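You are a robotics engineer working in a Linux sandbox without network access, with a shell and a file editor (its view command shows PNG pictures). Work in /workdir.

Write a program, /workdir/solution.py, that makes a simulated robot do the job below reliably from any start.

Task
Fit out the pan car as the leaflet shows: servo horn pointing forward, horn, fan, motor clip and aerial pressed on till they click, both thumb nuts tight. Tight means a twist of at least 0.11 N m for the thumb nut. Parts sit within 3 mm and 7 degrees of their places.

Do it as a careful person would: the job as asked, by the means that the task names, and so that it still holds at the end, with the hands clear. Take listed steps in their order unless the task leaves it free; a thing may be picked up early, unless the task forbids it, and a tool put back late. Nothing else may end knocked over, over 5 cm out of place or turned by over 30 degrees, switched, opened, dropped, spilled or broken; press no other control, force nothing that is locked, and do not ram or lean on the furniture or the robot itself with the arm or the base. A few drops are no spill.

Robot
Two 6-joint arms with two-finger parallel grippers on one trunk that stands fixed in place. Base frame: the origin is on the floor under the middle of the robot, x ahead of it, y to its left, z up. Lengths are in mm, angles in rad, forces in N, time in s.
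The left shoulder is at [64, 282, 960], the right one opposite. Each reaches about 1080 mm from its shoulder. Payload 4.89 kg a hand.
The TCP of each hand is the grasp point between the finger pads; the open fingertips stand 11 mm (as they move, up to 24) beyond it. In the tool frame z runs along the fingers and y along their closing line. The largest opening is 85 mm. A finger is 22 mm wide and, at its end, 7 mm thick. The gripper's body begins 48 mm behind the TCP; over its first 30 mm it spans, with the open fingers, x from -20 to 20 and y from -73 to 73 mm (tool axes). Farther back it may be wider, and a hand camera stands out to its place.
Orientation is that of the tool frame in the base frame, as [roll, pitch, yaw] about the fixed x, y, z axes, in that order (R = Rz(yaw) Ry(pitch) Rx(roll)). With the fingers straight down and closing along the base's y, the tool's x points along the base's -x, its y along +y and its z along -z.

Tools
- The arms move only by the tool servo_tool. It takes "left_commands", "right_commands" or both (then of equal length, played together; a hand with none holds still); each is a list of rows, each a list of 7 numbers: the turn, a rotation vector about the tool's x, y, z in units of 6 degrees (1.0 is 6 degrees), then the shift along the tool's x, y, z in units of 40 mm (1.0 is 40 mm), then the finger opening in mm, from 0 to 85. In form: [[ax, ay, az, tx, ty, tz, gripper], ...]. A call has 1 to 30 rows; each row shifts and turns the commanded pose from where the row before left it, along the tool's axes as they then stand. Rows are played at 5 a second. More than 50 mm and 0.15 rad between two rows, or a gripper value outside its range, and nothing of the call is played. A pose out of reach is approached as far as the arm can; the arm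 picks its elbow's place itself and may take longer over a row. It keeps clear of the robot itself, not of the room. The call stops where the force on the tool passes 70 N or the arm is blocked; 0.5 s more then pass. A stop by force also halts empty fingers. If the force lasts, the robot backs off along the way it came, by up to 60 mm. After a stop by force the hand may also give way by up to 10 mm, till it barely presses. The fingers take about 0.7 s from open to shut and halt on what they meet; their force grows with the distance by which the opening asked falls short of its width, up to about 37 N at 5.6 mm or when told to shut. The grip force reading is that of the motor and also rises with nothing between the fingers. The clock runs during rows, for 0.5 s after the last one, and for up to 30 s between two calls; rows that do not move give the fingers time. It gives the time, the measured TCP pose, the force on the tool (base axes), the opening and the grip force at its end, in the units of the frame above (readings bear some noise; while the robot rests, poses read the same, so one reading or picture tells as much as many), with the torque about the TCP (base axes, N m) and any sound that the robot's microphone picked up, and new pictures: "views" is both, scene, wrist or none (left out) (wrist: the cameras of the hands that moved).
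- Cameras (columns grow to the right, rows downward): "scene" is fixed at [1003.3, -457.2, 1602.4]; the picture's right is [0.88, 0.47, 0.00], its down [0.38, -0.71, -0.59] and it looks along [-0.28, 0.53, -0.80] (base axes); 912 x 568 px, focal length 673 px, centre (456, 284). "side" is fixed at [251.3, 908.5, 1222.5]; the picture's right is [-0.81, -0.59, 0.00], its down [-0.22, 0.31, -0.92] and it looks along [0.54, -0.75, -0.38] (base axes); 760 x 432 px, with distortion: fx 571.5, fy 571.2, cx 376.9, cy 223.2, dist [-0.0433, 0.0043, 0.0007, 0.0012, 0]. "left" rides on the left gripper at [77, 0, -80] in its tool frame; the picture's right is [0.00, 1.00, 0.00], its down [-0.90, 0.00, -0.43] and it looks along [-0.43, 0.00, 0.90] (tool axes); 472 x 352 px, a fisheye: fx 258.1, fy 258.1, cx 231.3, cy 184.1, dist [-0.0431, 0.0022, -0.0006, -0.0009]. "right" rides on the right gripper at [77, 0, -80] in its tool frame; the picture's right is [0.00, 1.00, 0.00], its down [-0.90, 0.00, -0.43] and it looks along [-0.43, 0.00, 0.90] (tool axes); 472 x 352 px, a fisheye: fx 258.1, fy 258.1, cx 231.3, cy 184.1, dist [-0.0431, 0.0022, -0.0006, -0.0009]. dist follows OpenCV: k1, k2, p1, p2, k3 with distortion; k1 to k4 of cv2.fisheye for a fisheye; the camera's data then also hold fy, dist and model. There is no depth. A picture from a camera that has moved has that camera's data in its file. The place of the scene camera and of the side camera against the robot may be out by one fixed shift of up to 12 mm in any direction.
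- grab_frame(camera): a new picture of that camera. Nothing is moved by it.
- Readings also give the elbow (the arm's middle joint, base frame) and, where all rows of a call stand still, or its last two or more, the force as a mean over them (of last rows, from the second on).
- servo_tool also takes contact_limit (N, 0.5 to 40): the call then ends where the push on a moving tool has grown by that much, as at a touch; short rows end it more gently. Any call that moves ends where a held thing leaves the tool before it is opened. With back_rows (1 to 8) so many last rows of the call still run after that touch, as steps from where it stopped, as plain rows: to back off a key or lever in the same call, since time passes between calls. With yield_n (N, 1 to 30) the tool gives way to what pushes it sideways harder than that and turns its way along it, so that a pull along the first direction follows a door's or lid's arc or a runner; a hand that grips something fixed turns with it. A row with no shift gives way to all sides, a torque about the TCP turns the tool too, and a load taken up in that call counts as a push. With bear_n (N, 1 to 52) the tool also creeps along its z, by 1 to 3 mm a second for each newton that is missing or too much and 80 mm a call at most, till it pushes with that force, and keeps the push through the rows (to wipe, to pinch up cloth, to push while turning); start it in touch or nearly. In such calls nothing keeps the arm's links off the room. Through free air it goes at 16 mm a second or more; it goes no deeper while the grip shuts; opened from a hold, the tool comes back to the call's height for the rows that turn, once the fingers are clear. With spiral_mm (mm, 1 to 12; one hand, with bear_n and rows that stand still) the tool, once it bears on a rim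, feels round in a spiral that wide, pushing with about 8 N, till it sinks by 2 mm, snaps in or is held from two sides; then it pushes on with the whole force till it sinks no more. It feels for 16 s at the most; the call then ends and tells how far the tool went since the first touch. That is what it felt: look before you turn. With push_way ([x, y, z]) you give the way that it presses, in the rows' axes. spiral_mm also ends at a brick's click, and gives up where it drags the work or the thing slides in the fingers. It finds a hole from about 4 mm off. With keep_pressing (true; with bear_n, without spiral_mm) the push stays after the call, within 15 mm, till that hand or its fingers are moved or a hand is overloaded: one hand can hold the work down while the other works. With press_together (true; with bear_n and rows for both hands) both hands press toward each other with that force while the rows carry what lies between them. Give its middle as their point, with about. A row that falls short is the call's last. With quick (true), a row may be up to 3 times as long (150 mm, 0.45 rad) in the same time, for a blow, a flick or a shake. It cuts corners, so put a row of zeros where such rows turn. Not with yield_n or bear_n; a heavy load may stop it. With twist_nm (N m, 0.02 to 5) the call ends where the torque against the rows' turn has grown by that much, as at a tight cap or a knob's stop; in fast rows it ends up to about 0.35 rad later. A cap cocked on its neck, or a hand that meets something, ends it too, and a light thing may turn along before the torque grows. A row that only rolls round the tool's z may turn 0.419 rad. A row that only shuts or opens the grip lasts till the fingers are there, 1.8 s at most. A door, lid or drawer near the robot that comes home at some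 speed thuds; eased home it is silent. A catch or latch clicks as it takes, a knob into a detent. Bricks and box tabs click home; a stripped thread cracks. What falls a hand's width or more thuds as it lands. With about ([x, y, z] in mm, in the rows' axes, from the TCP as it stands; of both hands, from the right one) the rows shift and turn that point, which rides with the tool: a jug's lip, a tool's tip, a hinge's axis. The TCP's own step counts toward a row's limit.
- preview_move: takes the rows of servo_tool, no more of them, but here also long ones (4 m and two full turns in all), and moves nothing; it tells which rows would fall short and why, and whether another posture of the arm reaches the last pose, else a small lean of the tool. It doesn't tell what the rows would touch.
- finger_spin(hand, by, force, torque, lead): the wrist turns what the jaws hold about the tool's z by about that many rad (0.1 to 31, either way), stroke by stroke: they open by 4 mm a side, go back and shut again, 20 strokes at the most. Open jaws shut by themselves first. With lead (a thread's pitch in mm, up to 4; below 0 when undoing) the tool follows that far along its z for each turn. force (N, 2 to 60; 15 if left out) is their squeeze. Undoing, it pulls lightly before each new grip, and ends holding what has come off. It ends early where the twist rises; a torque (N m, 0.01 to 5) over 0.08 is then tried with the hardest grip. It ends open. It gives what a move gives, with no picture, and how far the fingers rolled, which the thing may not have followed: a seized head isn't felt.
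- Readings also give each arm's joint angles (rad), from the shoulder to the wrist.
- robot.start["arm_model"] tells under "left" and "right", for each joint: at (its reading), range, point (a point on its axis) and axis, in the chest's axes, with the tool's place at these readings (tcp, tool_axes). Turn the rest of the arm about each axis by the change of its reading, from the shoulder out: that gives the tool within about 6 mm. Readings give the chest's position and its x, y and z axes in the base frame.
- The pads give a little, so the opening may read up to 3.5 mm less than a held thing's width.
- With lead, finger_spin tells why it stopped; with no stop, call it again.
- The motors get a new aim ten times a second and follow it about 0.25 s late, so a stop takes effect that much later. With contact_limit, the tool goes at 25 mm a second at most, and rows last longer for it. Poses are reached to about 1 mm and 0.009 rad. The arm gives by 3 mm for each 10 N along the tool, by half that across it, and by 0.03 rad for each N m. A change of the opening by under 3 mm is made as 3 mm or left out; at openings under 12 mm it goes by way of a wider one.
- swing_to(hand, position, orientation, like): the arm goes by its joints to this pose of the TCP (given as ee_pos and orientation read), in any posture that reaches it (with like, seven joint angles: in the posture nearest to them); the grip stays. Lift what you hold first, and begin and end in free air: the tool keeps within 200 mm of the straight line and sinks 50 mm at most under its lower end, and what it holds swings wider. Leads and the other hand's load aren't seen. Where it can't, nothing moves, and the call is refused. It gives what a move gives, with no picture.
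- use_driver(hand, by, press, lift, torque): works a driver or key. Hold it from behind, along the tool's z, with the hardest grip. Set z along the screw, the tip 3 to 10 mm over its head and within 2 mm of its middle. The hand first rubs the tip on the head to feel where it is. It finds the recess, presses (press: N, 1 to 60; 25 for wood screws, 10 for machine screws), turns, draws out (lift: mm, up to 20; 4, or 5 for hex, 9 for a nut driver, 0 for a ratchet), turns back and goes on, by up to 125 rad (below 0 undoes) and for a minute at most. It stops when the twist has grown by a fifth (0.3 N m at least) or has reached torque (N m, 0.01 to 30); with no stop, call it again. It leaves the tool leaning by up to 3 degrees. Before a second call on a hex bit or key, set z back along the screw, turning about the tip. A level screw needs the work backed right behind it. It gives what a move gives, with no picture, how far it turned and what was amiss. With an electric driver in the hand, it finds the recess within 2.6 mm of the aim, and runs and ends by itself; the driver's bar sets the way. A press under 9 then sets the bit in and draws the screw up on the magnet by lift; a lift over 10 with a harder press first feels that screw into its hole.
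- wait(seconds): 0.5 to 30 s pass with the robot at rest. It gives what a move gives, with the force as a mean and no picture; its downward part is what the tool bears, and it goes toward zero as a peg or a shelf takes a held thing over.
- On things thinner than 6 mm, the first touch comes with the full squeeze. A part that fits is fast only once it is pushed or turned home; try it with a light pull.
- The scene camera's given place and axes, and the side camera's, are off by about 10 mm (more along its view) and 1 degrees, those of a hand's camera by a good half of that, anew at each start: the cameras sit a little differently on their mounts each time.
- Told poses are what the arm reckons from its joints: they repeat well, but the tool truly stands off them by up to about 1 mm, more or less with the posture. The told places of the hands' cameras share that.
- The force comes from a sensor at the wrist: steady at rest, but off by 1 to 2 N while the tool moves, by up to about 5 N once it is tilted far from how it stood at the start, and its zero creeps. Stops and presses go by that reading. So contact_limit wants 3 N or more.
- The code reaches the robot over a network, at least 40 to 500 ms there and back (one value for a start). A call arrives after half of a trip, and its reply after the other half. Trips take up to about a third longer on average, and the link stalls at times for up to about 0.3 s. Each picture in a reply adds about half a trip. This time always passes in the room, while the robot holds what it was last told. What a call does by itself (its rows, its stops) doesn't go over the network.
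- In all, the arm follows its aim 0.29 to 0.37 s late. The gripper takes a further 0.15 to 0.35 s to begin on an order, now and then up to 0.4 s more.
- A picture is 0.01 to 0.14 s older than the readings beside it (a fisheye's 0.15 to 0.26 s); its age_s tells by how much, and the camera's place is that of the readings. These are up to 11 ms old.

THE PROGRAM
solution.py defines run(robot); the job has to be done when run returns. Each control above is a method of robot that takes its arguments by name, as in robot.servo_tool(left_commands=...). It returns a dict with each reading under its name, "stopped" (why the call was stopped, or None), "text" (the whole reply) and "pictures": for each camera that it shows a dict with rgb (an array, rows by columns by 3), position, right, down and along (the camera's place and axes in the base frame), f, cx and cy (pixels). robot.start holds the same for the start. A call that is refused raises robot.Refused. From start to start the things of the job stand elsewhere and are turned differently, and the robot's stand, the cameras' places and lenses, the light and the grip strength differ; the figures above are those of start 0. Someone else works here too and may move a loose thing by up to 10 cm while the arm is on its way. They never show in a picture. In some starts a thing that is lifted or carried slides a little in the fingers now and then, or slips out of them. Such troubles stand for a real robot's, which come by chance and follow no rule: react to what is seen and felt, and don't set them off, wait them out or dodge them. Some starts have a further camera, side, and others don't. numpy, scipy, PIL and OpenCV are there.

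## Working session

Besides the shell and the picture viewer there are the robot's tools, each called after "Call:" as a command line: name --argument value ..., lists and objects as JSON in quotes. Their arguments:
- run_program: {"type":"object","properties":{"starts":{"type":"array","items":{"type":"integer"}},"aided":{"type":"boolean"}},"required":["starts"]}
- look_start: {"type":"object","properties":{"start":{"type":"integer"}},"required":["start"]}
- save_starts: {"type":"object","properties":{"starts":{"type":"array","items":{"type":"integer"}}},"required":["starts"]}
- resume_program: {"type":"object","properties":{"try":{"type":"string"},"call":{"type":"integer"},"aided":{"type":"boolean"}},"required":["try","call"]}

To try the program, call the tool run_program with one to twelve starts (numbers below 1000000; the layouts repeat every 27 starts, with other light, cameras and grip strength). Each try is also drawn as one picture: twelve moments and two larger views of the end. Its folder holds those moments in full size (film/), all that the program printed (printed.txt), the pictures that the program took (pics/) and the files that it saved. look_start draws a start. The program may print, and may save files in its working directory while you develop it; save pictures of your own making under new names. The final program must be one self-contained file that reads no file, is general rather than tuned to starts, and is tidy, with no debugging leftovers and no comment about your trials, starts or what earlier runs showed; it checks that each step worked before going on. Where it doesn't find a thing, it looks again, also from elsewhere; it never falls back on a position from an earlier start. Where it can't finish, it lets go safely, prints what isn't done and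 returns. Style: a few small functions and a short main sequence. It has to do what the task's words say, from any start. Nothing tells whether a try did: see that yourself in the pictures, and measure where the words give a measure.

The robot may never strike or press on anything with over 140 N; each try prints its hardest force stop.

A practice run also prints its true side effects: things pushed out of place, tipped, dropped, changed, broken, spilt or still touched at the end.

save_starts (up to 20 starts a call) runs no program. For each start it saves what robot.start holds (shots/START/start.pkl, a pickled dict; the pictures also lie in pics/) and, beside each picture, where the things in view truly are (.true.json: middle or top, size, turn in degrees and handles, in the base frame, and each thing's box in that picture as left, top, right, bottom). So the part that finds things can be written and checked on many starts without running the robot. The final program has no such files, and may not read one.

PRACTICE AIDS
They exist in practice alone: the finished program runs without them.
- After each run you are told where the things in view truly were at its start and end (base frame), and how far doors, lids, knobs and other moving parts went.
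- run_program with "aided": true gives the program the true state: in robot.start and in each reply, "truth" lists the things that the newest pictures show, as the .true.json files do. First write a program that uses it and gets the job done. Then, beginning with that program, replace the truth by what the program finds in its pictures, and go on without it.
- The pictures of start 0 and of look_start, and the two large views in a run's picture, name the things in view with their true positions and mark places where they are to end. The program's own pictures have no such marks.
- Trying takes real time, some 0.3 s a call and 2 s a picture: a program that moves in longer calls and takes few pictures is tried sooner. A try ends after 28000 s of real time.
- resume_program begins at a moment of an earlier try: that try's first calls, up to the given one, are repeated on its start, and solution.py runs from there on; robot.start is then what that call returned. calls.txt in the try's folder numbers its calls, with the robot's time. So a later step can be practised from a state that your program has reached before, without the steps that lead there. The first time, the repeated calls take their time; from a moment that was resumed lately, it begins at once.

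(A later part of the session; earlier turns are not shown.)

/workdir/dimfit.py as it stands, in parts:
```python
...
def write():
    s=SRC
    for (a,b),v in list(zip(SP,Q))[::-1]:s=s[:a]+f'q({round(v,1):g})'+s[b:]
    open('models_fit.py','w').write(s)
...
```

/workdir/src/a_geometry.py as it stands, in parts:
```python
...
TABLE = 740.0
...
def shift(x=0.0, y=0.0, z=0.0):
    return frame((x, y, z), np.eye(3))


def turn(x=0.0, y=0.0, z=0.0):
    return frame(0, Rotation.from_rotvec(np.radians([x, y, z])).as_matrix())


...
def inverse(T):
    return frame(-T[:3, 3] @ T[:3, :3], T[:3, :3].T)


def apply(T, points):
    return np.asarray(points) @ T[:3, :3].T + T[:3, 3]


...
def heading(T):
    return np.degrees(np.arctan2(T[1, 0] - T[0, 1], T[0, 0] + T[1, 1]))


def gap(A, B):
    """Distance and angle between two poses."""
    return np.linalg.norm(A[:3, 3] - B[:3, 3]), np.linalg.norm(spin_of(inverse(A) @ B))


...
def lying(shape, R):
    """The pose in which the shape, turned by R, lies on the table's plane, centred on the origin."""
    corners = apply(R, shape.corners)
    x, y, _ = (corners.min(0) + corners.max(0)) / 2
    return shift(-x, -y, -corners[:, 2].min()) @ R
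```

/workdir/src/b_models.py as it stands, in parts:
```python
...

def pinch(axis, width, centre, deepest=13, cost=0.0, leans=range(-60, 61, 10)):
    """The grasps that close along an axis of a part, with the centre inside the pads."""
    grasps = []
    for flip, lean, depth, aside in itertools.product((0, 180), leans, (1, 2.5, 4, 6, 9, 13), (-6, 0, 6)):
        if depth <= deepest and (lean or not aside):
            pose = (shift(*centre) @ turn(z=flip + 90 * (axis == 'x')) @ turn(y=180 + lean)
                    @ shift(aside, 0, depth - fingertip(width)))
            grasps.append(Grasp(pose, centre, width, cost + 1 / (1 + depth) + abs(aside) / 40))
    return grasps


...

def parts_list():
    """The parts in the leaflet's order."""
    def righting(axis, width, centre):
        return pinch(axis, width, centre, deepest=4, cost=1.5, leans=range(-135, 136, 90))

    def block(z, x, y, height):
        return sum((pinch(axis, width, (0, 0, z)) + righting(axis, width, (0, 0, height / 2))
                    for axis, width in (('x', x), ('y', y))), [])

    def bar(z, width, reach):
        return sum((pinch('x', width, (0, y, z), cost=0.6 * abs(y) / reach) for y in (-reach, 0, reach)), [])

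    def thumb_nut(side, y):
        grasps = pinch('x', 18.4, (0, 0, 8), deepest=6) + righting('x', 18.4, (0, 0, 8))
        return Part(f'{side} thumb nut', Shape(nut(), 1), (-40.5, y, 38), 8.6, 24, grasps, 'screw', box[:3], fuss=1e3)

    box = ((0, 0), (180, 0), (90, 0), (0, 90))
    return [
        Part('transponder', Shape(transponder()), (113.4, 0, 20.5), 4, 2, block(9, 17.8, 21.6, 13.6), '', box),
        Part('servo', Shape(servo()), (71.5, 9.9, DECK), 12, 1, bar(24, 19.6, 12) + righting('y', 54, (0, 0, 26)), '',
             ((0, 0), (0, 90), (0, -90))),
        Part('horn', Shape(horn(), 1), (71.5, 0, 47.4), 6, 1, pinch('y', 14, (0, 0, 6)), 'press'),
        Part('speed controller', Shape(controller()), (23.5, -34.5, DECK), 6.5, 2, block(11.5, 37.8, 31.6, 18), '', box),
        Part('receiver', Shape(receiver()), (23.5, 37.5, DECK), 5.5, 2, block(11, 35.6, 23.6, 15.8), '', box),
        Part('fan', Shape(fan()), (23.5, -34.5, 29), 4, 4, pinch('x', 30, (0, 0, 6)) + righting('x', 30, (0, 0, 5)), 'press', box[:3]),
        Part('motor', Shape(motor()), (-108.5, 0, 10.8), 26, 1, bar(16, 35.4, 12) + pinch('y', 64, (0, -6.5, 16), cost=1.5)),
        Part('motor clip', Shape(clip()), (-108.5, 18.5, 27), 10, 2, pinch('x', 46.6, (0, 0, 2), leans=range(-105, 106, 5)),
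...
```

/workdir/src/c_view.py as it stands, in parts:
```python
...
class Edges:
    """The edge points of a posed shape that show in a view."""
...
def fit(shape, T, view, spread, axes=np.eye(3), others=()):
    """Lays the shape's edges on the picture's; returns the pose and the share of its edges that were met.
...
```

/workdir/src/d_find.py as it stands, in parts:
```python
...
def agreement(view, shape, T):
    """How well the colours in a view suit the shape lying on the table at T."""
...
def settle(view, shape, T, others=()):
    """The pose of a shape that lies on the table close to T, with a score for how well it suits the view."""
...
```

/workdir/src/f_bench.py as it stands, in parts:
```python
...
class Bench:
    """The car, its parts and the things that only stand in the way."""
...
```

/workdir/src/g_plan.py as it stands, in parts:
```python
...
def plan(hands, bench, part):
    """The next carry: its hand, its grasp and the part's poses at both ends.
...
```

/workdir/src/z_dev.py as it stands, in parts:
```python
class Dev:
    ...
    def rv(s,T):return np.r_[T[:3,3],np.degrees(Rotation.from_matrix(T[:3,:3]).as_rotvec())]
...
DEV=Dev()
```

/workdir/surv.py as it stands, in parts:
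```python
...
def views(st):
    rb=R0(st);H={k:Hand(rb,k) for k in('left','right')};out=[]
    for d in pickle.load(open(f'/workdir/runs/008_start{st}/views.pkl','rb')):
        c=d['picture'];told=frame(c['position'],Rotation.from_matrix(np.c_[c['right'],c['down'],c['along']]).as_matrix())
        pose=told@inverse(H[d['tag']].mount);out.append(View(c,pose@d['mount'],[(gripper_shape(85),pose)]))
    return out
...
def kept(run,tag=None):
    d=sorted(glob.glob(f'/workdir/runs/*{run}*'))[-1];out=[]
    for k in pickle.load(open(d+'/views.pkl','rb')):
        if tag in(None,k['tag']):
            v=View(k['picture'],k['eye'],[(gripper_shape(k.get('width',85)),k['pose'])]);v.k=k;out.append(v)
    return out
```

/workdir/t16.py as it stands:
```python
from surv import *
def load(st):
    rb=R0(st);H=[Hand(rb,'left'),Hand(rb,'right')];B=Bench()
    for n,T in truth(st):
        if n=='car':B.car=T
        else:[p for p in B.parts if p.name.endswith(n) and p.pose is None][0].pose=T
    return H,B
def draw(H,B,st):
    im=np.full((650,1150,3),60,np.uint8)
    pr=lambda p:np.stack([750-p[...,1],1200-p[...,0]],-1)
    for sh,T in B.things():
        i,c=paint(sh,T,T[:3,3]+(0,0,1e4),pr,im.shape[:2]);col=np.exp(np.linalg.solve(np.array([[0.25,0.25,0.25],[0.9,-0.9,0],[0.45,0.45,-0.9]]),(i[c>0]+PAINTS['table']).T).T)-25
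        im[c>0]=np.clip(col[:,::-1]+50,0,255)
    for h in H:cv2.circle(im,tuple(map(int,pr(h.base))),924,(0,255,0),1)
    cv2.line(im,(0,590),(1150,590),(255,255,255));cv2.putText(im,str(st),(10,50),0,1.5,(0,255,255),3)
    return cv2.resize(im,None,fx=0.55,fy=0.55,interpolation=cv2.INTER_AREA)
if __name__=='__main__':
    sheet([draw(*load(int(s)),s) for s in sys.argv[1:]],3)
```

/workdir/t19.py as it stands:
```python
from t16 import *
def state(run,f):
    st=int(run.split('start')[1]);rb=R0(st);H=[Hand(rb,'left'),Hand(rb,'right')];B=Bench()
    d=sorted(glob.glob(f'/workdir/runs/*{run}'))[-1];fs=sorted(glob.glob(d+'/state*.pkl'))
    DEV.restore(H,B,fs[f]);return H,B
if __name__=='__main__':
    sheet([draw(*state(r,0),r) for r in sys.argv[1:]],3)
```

```bash
cd /workdir; export OMP_NUM_THREADS=1; cat surv.py | head -30; python3 - <<'E'
import pickle
for r in ('016_start0','017_start2','017_start6'):
    v=[x for x in pickle.load(open(f'runs/{r}/views.pkl','rb')) if x['tag']!='survey']
    print(r,[(i,x['tag']) for i,x in enumerate(v) if x['tag'] in('seen','again')][-12:])
E
sed -n '/== right thumb/,$p' runs/016_start0/dev.txt | grep -E "seen|hold|seated|TROUBLE|find" | sed 's/  */ /g' | cut -c1-150 | head -24;  sed -n '/== left thumb/,$p' runs/017_start2/dev.txt | grep -E "seen|hold|seated|TROUBLE|find" | sed 's/  */ /g' | cut -c1-150 | head -14
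```

```text
from lib import *
STARTS=[1,3,8,13,14,18,23,24,26]
class R0:
    def __init__(s,st):s.start=pickle.load(open(f'/workdir/shots/{st%27}/start.pkl','rb'))
def views(st):
    rb=R0(st);H={k:Hand(rb,k) for k in('left','right')};out=[]
    for d in pickle.load(open(f'/workdir/runs/008_start{st}/views.pkl','rb')):
        c=d['picture'];told=frame(c['position'],Rotation.from_matrix(np.c_[c['right'],c['down'],c['along']]).as_matrix())
        pose=told@inverse(H[d['tag']].mount);out.append(View(c,pose@d['mount'],[(gripper_shape(85),pose)]))
    return out
NAMES={'lap transponder':'transponder','steering servo':'servo','servo horn':'horn','speed controller':'speed controller','radio receiver':'receiver','cooling fan':'fan','brushless motor':'motor','motor clip':'motor clip','short race battery':'battery','battery strap':'strap','thumb nut':'nut','foam bumper':'foam bumper','bumper brace':'brace','aerial mast':'aerial','pan car chassis':'car'}
def pose_of(t):
    n=NAMES[t['name']];T=shift(t['centre'][0],t['centre'][1],t['foot_top_z'][0])@turn(z=t['yaw'])
    return n,T@{'horn':turn(z=180)@shift(-8.5),'motor':turn(z=180)@shift(0,6.6),'motor clip':shift(0,12.5,6.8)@turn(x=90),'foam bumper':turn(z=180)@shift(1),'car':turn(z=180),'servo':turn(z=180)}.get(n,np.eye(4))
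def truth(st):
    th={}
    for f in sorted(glob.glob(f'/workdir/shots/{st%27}/pics/*.true.json')):
        for t in json.load(open(f))['things']:th[t['name'],tuple(t['centre'])]=t
    return [pose_of(t) for t in th.values()]
def kept(run,tag=None):
    d=sorted(glob.glob(f'/workdir/runs/*{run}*'))[-1];out=[]
    for k in pickle.load(open(d+'/views.pkl','rb')):
        if tag in(None,k['tag']):
            v=View(k['picture'],k['eye'],[(gripper_shape(k.get('width',85)),k['pose'])]);v.k=k;out.append(v)
    return out
016_start0 [(60, 'seen'), (66, 'seen'), (68, 'seen'), (74, 'seen'), (76, 'seen'), (78, 'again'), (79, 'seen'), (85, 'seen'), (87, 'again'), (88, 'again'), (89, 'seen'), (93, 'again')]
017_start2 [(76, 'seen'), (77, 'seen'), (78, 'seen'), (79, 'seen'), (80, 'seen'), (81, 'seen'), (82, 'seen'), (83, 'seen'), (84, 'seen'), (85, 'again'), (86, 'seen'), (87, 'again')]
017_start6 [(30, 'seen'), (31, 'seen'), (32, 'seen'), (33, 'seen'), (34, 'seen'), (35, 'seen'), (36, 'seen'), (37, 'seen'), (38, 'seen'), (39, 'seen'), (40, 'seen'), (41, 'seen')]
 find right thumb nut [0.73 0.73] [ 911.24 -199.98 740. -0. -0. -0.56]
 seen 0.73 [-0.12 1.21 -0. 0. 0. 0. ] truth off (tool) [-0.8 -0. 0.5]
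 hold 0.56 [ 0.21 -0.02 0. ] [ 0. -0. 0.02] truth off (tool) [ 0. -0. -0.5]
 TROUBLE right thumb nut stopped in row 2 (right hand): the held thing left the tool; the commanded pose is now the measured one
 find right thumb nut [0.01 0.05 0. ] [ 911.05 -199.98 740. 0. -0. -90.43]
 find aerial [0.61 0.62] [704.24 524.55 740. 0. -0. -2.04]
 find brace [0.69 0.69] [823.15 543.61 740. 0. 0. 152.82]
 find right thumb nut [0. 0.36 0.24 0.21 0. ] [916.99 181.43 740. 0. -0. 0.05]
 find foam bumper [0.6 0.29 0.23 0.26 0.15 0.6 ] [949.78 497.55 740. 0. 0. 103.37]
 TROUBLE right thumb nut there is no room to bring the car within reach
 find right thumb nut [0.39 0.33 0.24 0.28 0.22 0.17] [914.45 173.72 740. -0. -0. 0. ]
 find aerial [0.65 0.65] [703.97 524.6 740. 0. -0. -2.33]
 find brace [0.65 0.65] [822.23 543.8 740. 0. 0. 152.53]
 find right thumb nut [0.24 0.15 0.02] [ 615. -164.77 740. -0. -0. -0.38]
 find foam bumper [0.61 0.29 0.25 0.15 0.28 0.61] [949.06 497.8 740. 0. 0. 103.42]
 find right thumb nut [0.54 0.54] [ 613.02 -162.87 740. -0. -0. -0.9 ]
 seen 0.54 [-1.99 1.89 -0. 0. 0. 0. ] truth off (tool) [-0.9 0.4 0.5]
 hold 0.33 [1.3 0.2 0. ] [ 0. 0. -0.06] truth off (tool) [-2.2 0.2 0.5]
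 hold 0.33 [-0.07 0.02 0.02] [ 0.01 -0. 0. ] truth off (tool) [-2.2 0.3 -1.7]
 seated [0. 0. 7.]
 TROUBLE right thumb nut it does not get tight
 find right thumb nut [0 0] [ 612. -162.04 740. -0. -0. 59.68]
 find aerial [0.62 0.62] [703.73 524.72 740. 0. -0. -1.55]
 find brace [0.69 0.69] [822.43 543.36 740. 0. 0. 152.63]
 find left thumb nut [0.64 0.63] [1. 1.] [991.04 -51.52 740. 0. -0. -0.28]
 seen 0.64 [-1.36 0.8 -0. 0. 0. 2.57] truth off (tool) [-2.5 -1.1 1.4]
 hold 0.46 [-2.01 -1.01 0.74] [0.01 0. 0.02] truth off (tool) [-0.6 -1.1 -0.3]
 find left thumb nut [0.68 0.68] [1. 1.] [676.23 -51.27 740. -0. -0. -74.73]
 seen 0.68 [ 1.8 1.83 0. 0. -0. 0.27] truth off (tool) [ 1.2 -0.4 0.5]
 hold 0.55 [ 0.02 -0.37 -0. ] [-0. -0. 0.02] truth off (tool) [ 1.2 -0. -0.5]
 TROUBLE left thumb nut it slipped from the fingers
 find left thumb nut [0.57 0.54 0.39 0.25 0.41 0. ] [ 1. -1. 0. -0. 0. 1.] [702.22 -23.9 740. 0. -0. 12.38]
 find left thumb nut [0.56 0.57 0.34 0.37 0.36 0.56] [ 1. -1. -0. 0. 0. 1.] [701.9 -24.17 740. -0. -0. -2.16]
 seen 0.56 [-0.37 -0.19 -0. -0. -0. 0.46] truth off (tool) [-1.3 -0.5 0.5]
 hold 0.23 [0.46 0.09 0. ] [-0. 0. 0.02] truth off (tool) [-1.5 0.4 -0.5]
 hold 0.26 [-0.02 -0. 0.3 ] [-0. 0.06 0. ] truth off (tool) [-1.8 0.3 -0.8]
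 seated [0. 0. 5.6]
 #201 t459.6 l 0 at [784.3 222.9 815.6] err [ 0.6 -0.4 0.3] F [ 0.3 -0.1 0. ] w 0.0 STOP fingers rolled: 0.0 | strokes: 0 | stopped: the jaws are shut
```

```bash
cd /workdir; export OMP_NUM_THREADS=1; cat > t20.py <<'E'
from surv import *
P={p.name:p for p in parts_list()}
def which(v):
    return None
def test(v,p,T):
    out=[]
    for flip in (0,180):
        R=turn(z=heading(T) if T[2,2]>0 else np.degrees(np.arctan2(T[1,0],T[0,0])))
        c=apply(T,p.shape.middle);T0=shift(c[0],c[1],TABLE)@R@lying(p.shape,turn(x=flip))
        s,T1=settle(v,p.shape,T0)
        _,met=fit(p.shape,T1,v,(0.8,0.8,.01,.01,.01,2));e=Edges(v,p.shape,T1);n=len(e.points)
        out+=[s,met,agreement(v,p.shape,T1),n,n*(met-.2),n*(met-.3)]
    return np.array(out)
import re
for run in sys.argv[1:]:
    names=[];cur=None
    for l in open(f'runs/{run}/dev.txt'):
        if l.startswith('=='):cur=l[3:].strip()
        if l.startswith('  seen'):names.append(cur)
    vs=kept(run,'seen');done={}
    for i,(n,v) in enumerate(zip(names,vs)):
        p=P[n]
        if len(p.stances)>1 and p.stances[1]==(180,0) and done.get(n,0)<4:
            done[n]=done.get(n,0)+1;T=v.k['poses'][0]
            if abs(T[2,2])>.9:print(run[-6:],i,n[:12].ljust(12),test(v,p,T))
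E
python3 t20.py 016_start0 017_start2 017_start6
```

```text
start0 0 transponder  [  0.7    0.6    0.8  116.    46.89  35.29   0.58   0.58   0.57  86.    32.72  24.12]
start0 5 speed contro [  0.45   0.29   0.68 341.    29.94  -4.16   0.46   0.31   0.65 168.    19.07   2.27]
start0 6 receiver     [  0.48   0.48   0.49 222.    61.14  38.94   0.35   0.39   0.32 126.    23.73  11.13]
start0 7 fan          [  0.43   0.33   0.55 274.    36.54   9.14   0.48   0.41   0.55 114.    24.32  12.92]
start0 15 left thumb n [  0.69   0.65   0.73 152.    67.85  52.65   0.41   0.26   0.63 241.    15.47  -8.63]
start0 16 left thumb n [  0.59   0.5    0.68 152.    46.04  30.84   0.45   0.31   0.63 239.    26.68   2.78]
start0 17 left thumb n [  0.62   0.55   0.7  152.    53.5   38.3    0.44   0.31   0.63 244.    26.93   2.53]
start0 18 right thumb  [  0.72   0.69   0.77 152.    74.78  59.58   0.45   0.29   0.69 244.    21.66  -2.74]
start0 19 right thumb  [  0.54   0.44   0.65 149.    36.47  21.57   0.53   0.44   0.65 244.    57.64  33.24]
start2 0 transponder  [  0.73   0.59   0.88 116.    45.55  33.95   0.63   0.63   0.65  86.    36.69  28.09]
start2 3 speed contro [  0.52   0.38   0.72 341.    59.76  25.66   0.45   0.3    0.67 168.    17.5    0.7 ]
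start2 4 receiver     [  0.67   0.67   0.67 222.   104.9   82.7    0.56   0.56   0.56 126.    45.04  32.44]
start2 5 fan          [  0.53   0.41   0.67 274.    58.53  31.13   0.55   0.45   0.67 114.    28.2   16.8 ]
start2 11 left thumb n [  0.64   0.59   0.69 152.    60.    44.8    0.4    0.29   0.55 244.    21.29  -3.11]
start2 12 left thumb n [  0.68   0.63   0.73 152.    64.92  49.72   0.43   0.28   0.65 239.    20.24  -3.66]
start2 13 left thumb n [  0.56   0.45   0.68 149.    37.16  22.26   0.57   0.46   0.7  241.    61.52  37.42]
start6 0 transponder  [  0.64   0.47   0.87 116.    31.22  19.62   0.55   0.47   0.64  86.    22.93  14.33]
start6 3 speed contro [  0.45   0.27   0.74 341.    23.47 -10.63   0.43   0.27   0.7  168.    11.23  -5.57]
start6 4 receiver     [  0.13   0.15   0.12 249.   -13.29 -38.19   0.11   0.19   0.07 153.    -0.91 -16.21]
start6 5 receiver     [  0.53   0.5    0.56 222.    67.3   45.1    0.59   0.48   0.72 126.    34.96  22.36]
```

```bash
cd /workdir; cat > stats.py <<'E'
import sys,re,glob,numpy as np,collections
np.set_printoptions(suppress=True,linewidth=200,precision=2)
D=collections.defaultdict(list)
num=lambda s:[float(x) for x in re.findall(r'-?\d+\.?\d*(?:e-?\d+)?',s)]
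for pat in sys.argv[2:]:
  for f in sorted(glob.glob(f'runs/{pat}*/dev.txt')):
    cur=None
    for l in open(f):
        if l.startswith('=='):cur=l[3:].strip().replace('left ','').replace('right ','')
        m=re.match(r'  (seen|hold|car|CHECK|seated|wide) (.*)',l)
        if m:D[m[1],cur].append(num(m[2].split('truth')[0]))
for kind in sys.argv[1].split(','):
    print('--',kind)
    for (k,p),v in D.items():
        if k==kind:
            n=min(map(len,v));v=np.array([x[:n] for x in v])
            if k=='seated':print(p[:10].ljust(10),len(v),np.percentile(v[:,2],[0,10,50,90,100]))
            elif k in('seen','hold'):print(p[:10].ljust(10),len(v),np.sort(v[:,0])[:5],np.median(v[:,0]))
            else:print(p[:10].ljust(10),len(v),'met',np.percentile(v[:,0],[0,50]),'mean',v[:,1:].mean(0).round(1),'max',abs(v[:,1:]).max(0).round(1))
E
python3 stats.py seen,car,CHECK,seated 016 017
```

```text
-- seen
transponde 9 [0.64 0.65 0.67 0.68 0.69] 0.69
servo      13 [0.32 0.34 0.44 0.48 0.5 ] 0.52
horn       9 [0.43 0.52 0.6  0.63 0.63] 0.63
speed cont 8 [0.44 0.45 0.45 0.49 0.49] 0.49
receiver   23 [0.14 0.42 0.48 0.54 0.56] 0.6
fan        7 [0.47 0.48 0.49 0.49 0.51] 0.49
motor      10 [0.54 0.55 0.57 0.57 0.6 ] 0.605
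motor clip 11 [0.6  0.61 0.62 0.62 0.63] 0.64
battery    11 [0.48 0.58 0.6  0.61 0.62] 0.63
strap      16 [0.49 0.59 0.59 0.59 0.6 ] 0.65
thumb nut  36 [0.09 0.14 0.19 0.2  0.21] 0.58
foam bumpe 6 [0.4  0.47 0.5  0.5  0.53] 0.5
brace      1 [0.64] 0.64
aerial     1 [0.63] 0.63
-- car
transponde 18 met [0.33 0.37] mean [-0.2 -0.  -0.1  0.   0.  -0. ] max [1.2 1.4 1.4 0.2 0.2 0.4]
servo      18 met [0.31 0.34] mean [ 0.2 -0.   0.   0.  -0.   0. ] max [0.7 0.7 0.8 0.2 0.2 0.2]
horn       16 met [0.31 0.35] mean [-0.2 -0.3  0.  -0.  -0.   0. ] max [1.2 1.1 1.1 0.1 0.3 0.3]
speed cont 16 met [0.3  0.33] mean [-0.   0.1 -0.   0.   0.   0. ] max [2.4 1.5 0.9 0.1 0.2 0.5]
receiver   14 met [0.29 0.33] mean [ 0.1  0.  -0.   0.   0.  -0.1] max [0.5 0.6 0.5 0.2 0.2 0.5]
fan        14 met [0.3  0.34] mean [-0.1 -0.2 -0.  -0.  -0.   0. ] max [1.8 0.8 0.6 0.2 0.2 0.4]
motor      14 met [0.31 0.34] mean [-0.3  0.   0.1 -0.  -0.1  0. ] max [1.1 1.  1.  0.1 0.2 0.3]
motor clip 14 met [0.29 0.33] mean [-0.8  0.5  0.1  0.   0.  -0. ] max [3.  2.2 2.  0.2 0.1 0.5]
battery    14 met [0.27 0.34] mean [-0.  -0.1 -0.2  0.   0.  -0. ] max [0.5 0.9 0.5 0.1 0.2 0.3]
strap      14 met [0.33 0.36] mean [ 0.  0.  0. -0. -0.  0.] max [0.7 0.8 1.3 0.1 0.2 0.3]
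thumb nut  25 met [0.26 0.34] mean [ 0.   0.1  0.1  0.  -0.  -0. ] max [1.2 1.7 1.1 0.2 0.2 0.4]
foam bumpe 13 met [0.33 0.37] mean [-0.   0.2 -0.1  0.  -0.  -0. ] max [1.  1.4 0.6 0.1 0.2 0.1]
brace      2 met [0.38 0.39] mean [ 0.1  0.  -0.  -0.   0.  -0. ] max [0.3 0.6 0.2 0.  0.  0.2]
aerial     2 met [0.31 0.33] mean [-0.1 -0.2  0.2 -0.   0.2  0. ] max [0.3 0.2 1.3 0.1 0.4 0.3]
-- CHECK
transponde 9 met [0.52 0.64] mean [-0.1 -0.1  0.1  0.2 -0.   0.3] max [0.7 0.5 0.2 0.6 0.2 0.8]
servo      9 met [0.4  0.46] mean [-0.2 -0.2  0.3 -0.4  0.3 -0.3] max [0.6 0.6 0.5 0.6 0.8 1.2]
horn       8 met [0.46 0.49] mean [ 0.2  0.   0.3 -0.3  0.1 -0.1] max [0.7 0.6 0.5 0.6 0.4 1.6]
speed cont 8 met [0.26 0.36] mean [ 0.2 -0.   0.1  0.1 -0.   0.1] max [0.5 1.3 0.2 0.9 0.3 1.2]
receiver   7 met [0.57 0.62] mean [ 0.2 -0.2  0.2  0.1 -0.  -0.1] max [0.6 0.7 0.4 0.6 0.1 0.5]
fan        7 met [0.34 0.37] mean [ 0.2 -0.  -0.2  0.2  0.1 -0. ] max [0.9 0.3 0.3 0.8 0.6 0.5]
motor      7 met [0.35 0.47] mean [ 0.1 -0.4  0.3 -0.4 -0.1 -0.1] max [0.2 1.  0.4 0.8 0.2 0.3]
motor clip 7 met [0.54 0.57] mean [-0.1  0.1 -0.  -0.1 -0.  -1.3] max [0.2 0.3 0.2 0.2 0.1 3. ]
battery    7 met [0.58 0.62] mean [ 0.1  0.4  0.3  0.  -0.  -0. ] max [0.3 1.  0.4 1.  0.4 0.4]
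strap      7 met [0.45 0.54] mean [ 0.1  0.1  0.  -0.2  0.1 -0.1] max [0.7 0.5 0.1 0.6 0.4 0.3]
thumb nut  7 met [0.51 0.55] mean [-0.1 -0.2 -0.  -0.  -0.   0. ] max [0.4 0.4 0.1 0.3 0.3 0.5]
foam bumpe 1 met [0.39 0.39] mean [ 0.3  0.1 -0.5 -0.2  0.7  0.2] max [0.3 0.1 0.5 0.2 0.7 0.2]
brace      1 met [0.72 0.72] mean [ 0.   0.6  0.1 -0.1 -0.1  0.2] max [0.  0.6 0.1 0.1 0.1 0.2]
aerial     1 met [0.57 0.57] mean [ 0.5  0.3 -0.  -0.4  0.1 -0.2] max [0.5 0.3 0.  0.4 0.1 0.2]
-- seated
transponde 9 [-0.94 -0.88  0.01  0.7   2.48]
servo      9 [-0.08  0.17  0.38  1.03  1.43]
horn       8 [-0.18 -0.17  0.95  2.21  2.41]
speed cont 8 [-0.55 -0.3   0.55  2.03  4.77]
receiver   7 [-0.68 -0.56 -0.18  0.42  1.19]
fan        7 [0.69 0.78 1.49 4.94 4.96]
motor      7 [0.13 0.26 0.67 2.03 2.3 ]
motor clip 7 [-0.05  0.5   2.18  2.52  2.72]
battery    7 [0.04 0.26 0.69 1.14 1.4 ]
strap      7 [-0.28 -0.17  0.19  0.84  1.54]
thumb nut  12 [3.34 3.6  4.47 6.9  9.79]
foam bumpe 1 [-0.96 -0.96 -0.96 -0.96 -0.96]
brace      1 [0.07 0.07 0.07 0.07 0.07]
aerial     1 [1.15 1.15 1.15 1.15 1.15]
```

```bash
cd /workdir; export OMP_NUM_THREADS=1; cat > t21.py <<'E'
from surv import *
rng=np.random.default_rng(1);B=Bench();res=[];ab={}
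for run in sys.argv[1:]:
    K=kept(run)
    for i,v in enumerate(K):
        if v.k['tag']=='car' and i+1<len(K) and K[i+1].k['tag']=='check':
            car=v.k['poses'][0];n=len(v.k['poses'])-1;others=[(p.shape,T) for p,T in zip(B.parts,v.k['poses'][1:])]
            for d in (6,15,40,80):
                a=rng.uniform(0,6.28);T=shift(d*np.cos(a),d*np.sin(a))@car@turn(z=rng.normal()*d/5)
                oth=[(s,T@inverse(car)@P) for s,P in others]
                try:T2,m=fit(B.chassis,T,v,(2,2,.5,.1,.1,.7),others=oth)
                except Trouble:T2,m=T,0
                res.append((d,m,gap(T2,car)[0]))
            for p in B.parts[n+1:n+3]:
                try:T,m=fit(p.shape,car@shift(*p.seat),v,(1.5,1.5,.5,1,1,3),others=[(B.chassis,car)]+others)
                except Trouble:continue
                ab.setdefault(p.name,[]).append(m)
res=np.array(res)
for d in (6,15,40,80):
    r=res[res[:,0]==d];w=r[r[:,2]>2];print(d,len(r),len(w),np.percentile(w[:,1],[50,90,100]))
for k,v in ab.items():print(k,np.sort(v)[::-1][:6])
E
python3 t21.py 016_start18 017_start3 017_start4
```

```text
Traceback (most recent call last):
  File "/workdir/t21.py", line 20, in <module>
    r=res[res[:,0]==d];w=r[r[:,2]>2];print(d,len(r),len(w),np.percentile(w[:,1],[50,90,100]))
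                                                           ~~~~~~~~~~~~~^^^^^^^^^^^^^^^^^^^^
IndexError: index -1 is out of bounds for axis 0 with size 0
```

```bash
cd /workdir; export OMP_NUM_THREADS=1; sed -i 's/np.percentile(w\[:,1\],\[50,90,100\]))/np.percentile(w[:,1],[50,90,100]) if len(w) else 0)/' t21.py; python3 t21.py 016_start18 017_start3 017_start4 2>&1 | tail -20
```

```text
6 37 0 0
15 37 34 [0.15 0.19 0.23]
40 37 37 [0.1  0.12 0.15]
80 37 37 [0.09 0.11 0.14]
servo [0.25 0.25 0.18]
horn [0.2  0.18 0.17 0.16 0.16 0.13]
speed controller [0.29 0.23 0.2  0.16 0.15 0.13]
receiver [0.38 0.32 0.28 0.23 0.18 0.14]
fan [0.27 0.25 0.23 0.23 0.22 0.22]
motor [0.29 0.28 0.25 0.16 0.15 0.15]
motor clip [0.3  0.27 0.23 0.23 0.23 0.17]
battery [0.33 0.29 0.25 0.22 0.19 0.13]
strap [0.21 0.19 0.17 0.16 0.14 0.12]
left thumb nut [0.34 0.33 0.33 0.24 0.24 0.08]
right thumb nut [0.14 0.13 0.11 0.08 0.07 0.06]
foam bumper [0.18 0.09 0.08 0.07]
brace [0.12 0.12]
aerial [0.22 0.19]
```

```bash
cd /workdir; export OMP_NUM_THREADS=1; cp -r src bak/src_017; python3 - <<'E'
import re
def sub(f,a,b,n=1):
    s=open(f).read();assert s.count(a)>=1,(f,a);open(f,'w').write(s.replace(a,b) if n==0 else s.replace(a,b,n))
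f='src/b_models.py'
sub(f,'''def pinch(axis, width, centre, deepest=13, cost=0.0, leans=range(-60, 61, 10)):
    """The grasps that close along an axis of a part, with the centre inside the pads."""''','''ALONG_X, ALONG_Y = 90, 0


def pinch(yaw, width, centre, deepest=13, cost=0.0, leans=range(-60, 61, 10)):
    """The grasps that close on a part in one direction, with the centre inside the pads."""''')
sub(f,"turn(z=flip + 90 * (axis == 'x'))","turn(z=flip + yaw)")
s=open(f).read()
i=s.index('def parts_list')
t=s[i:].replace("('x',","(ALONG_X,").replace("('y',","(ALONG_Y,").replace('axis','yaw')
open(f,'w').write(s[:i]+t)
sub(f,"pinch(ALONG_Y, 14, (0, 0, 6)), 'press'),","pinch(ALONG_Y, 14, (0, 0, 6)) + by_hub, 'press'),")
sub(f,"    box = ((0, 0), (180, 0), (90, 0), (0, 90))\n","    box = ((0, 0), (180, 0), (90, 0), (0, 90))\n    by_hub = sum((pinch(yaw, 14, (0, 0, 6.2), deepest=1, cost=2) for yaw in range(30, 151, 30)), [])\n")
E
cat > t22.py <<'E'
from t19 import *
DEV.log=print
H,B=state(sys.argv[1],int(sys.argv[2]))
p=[p for p in B.parts if not p.fitted][0];print(p.name,DEV.rv(p.pose),[DEV.rv(T) for _,T in B.bystanders])
t=time.time();plan(H,B,p);print(time.time()-t)
E
python3 t22.py 017_start1 -1
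```

```text
horn [1001.83  426.08  740.      0.     -0.    -31.03] [array([1074.,  104.,  740.,    0.,    0.,   -3.]), array([1146.,  572.,  740.,    0.,    0.,    4.]), array([ 782., -116.,  740.,    0.,    0.,    0.])]
  plan horn 3.0610113783739377 left tilts 10.000015291675393 9.989129106150946 grasp [-0.   -9.99 28.28] to [858.46 178.39 786.79]
1.0109238624572754
```

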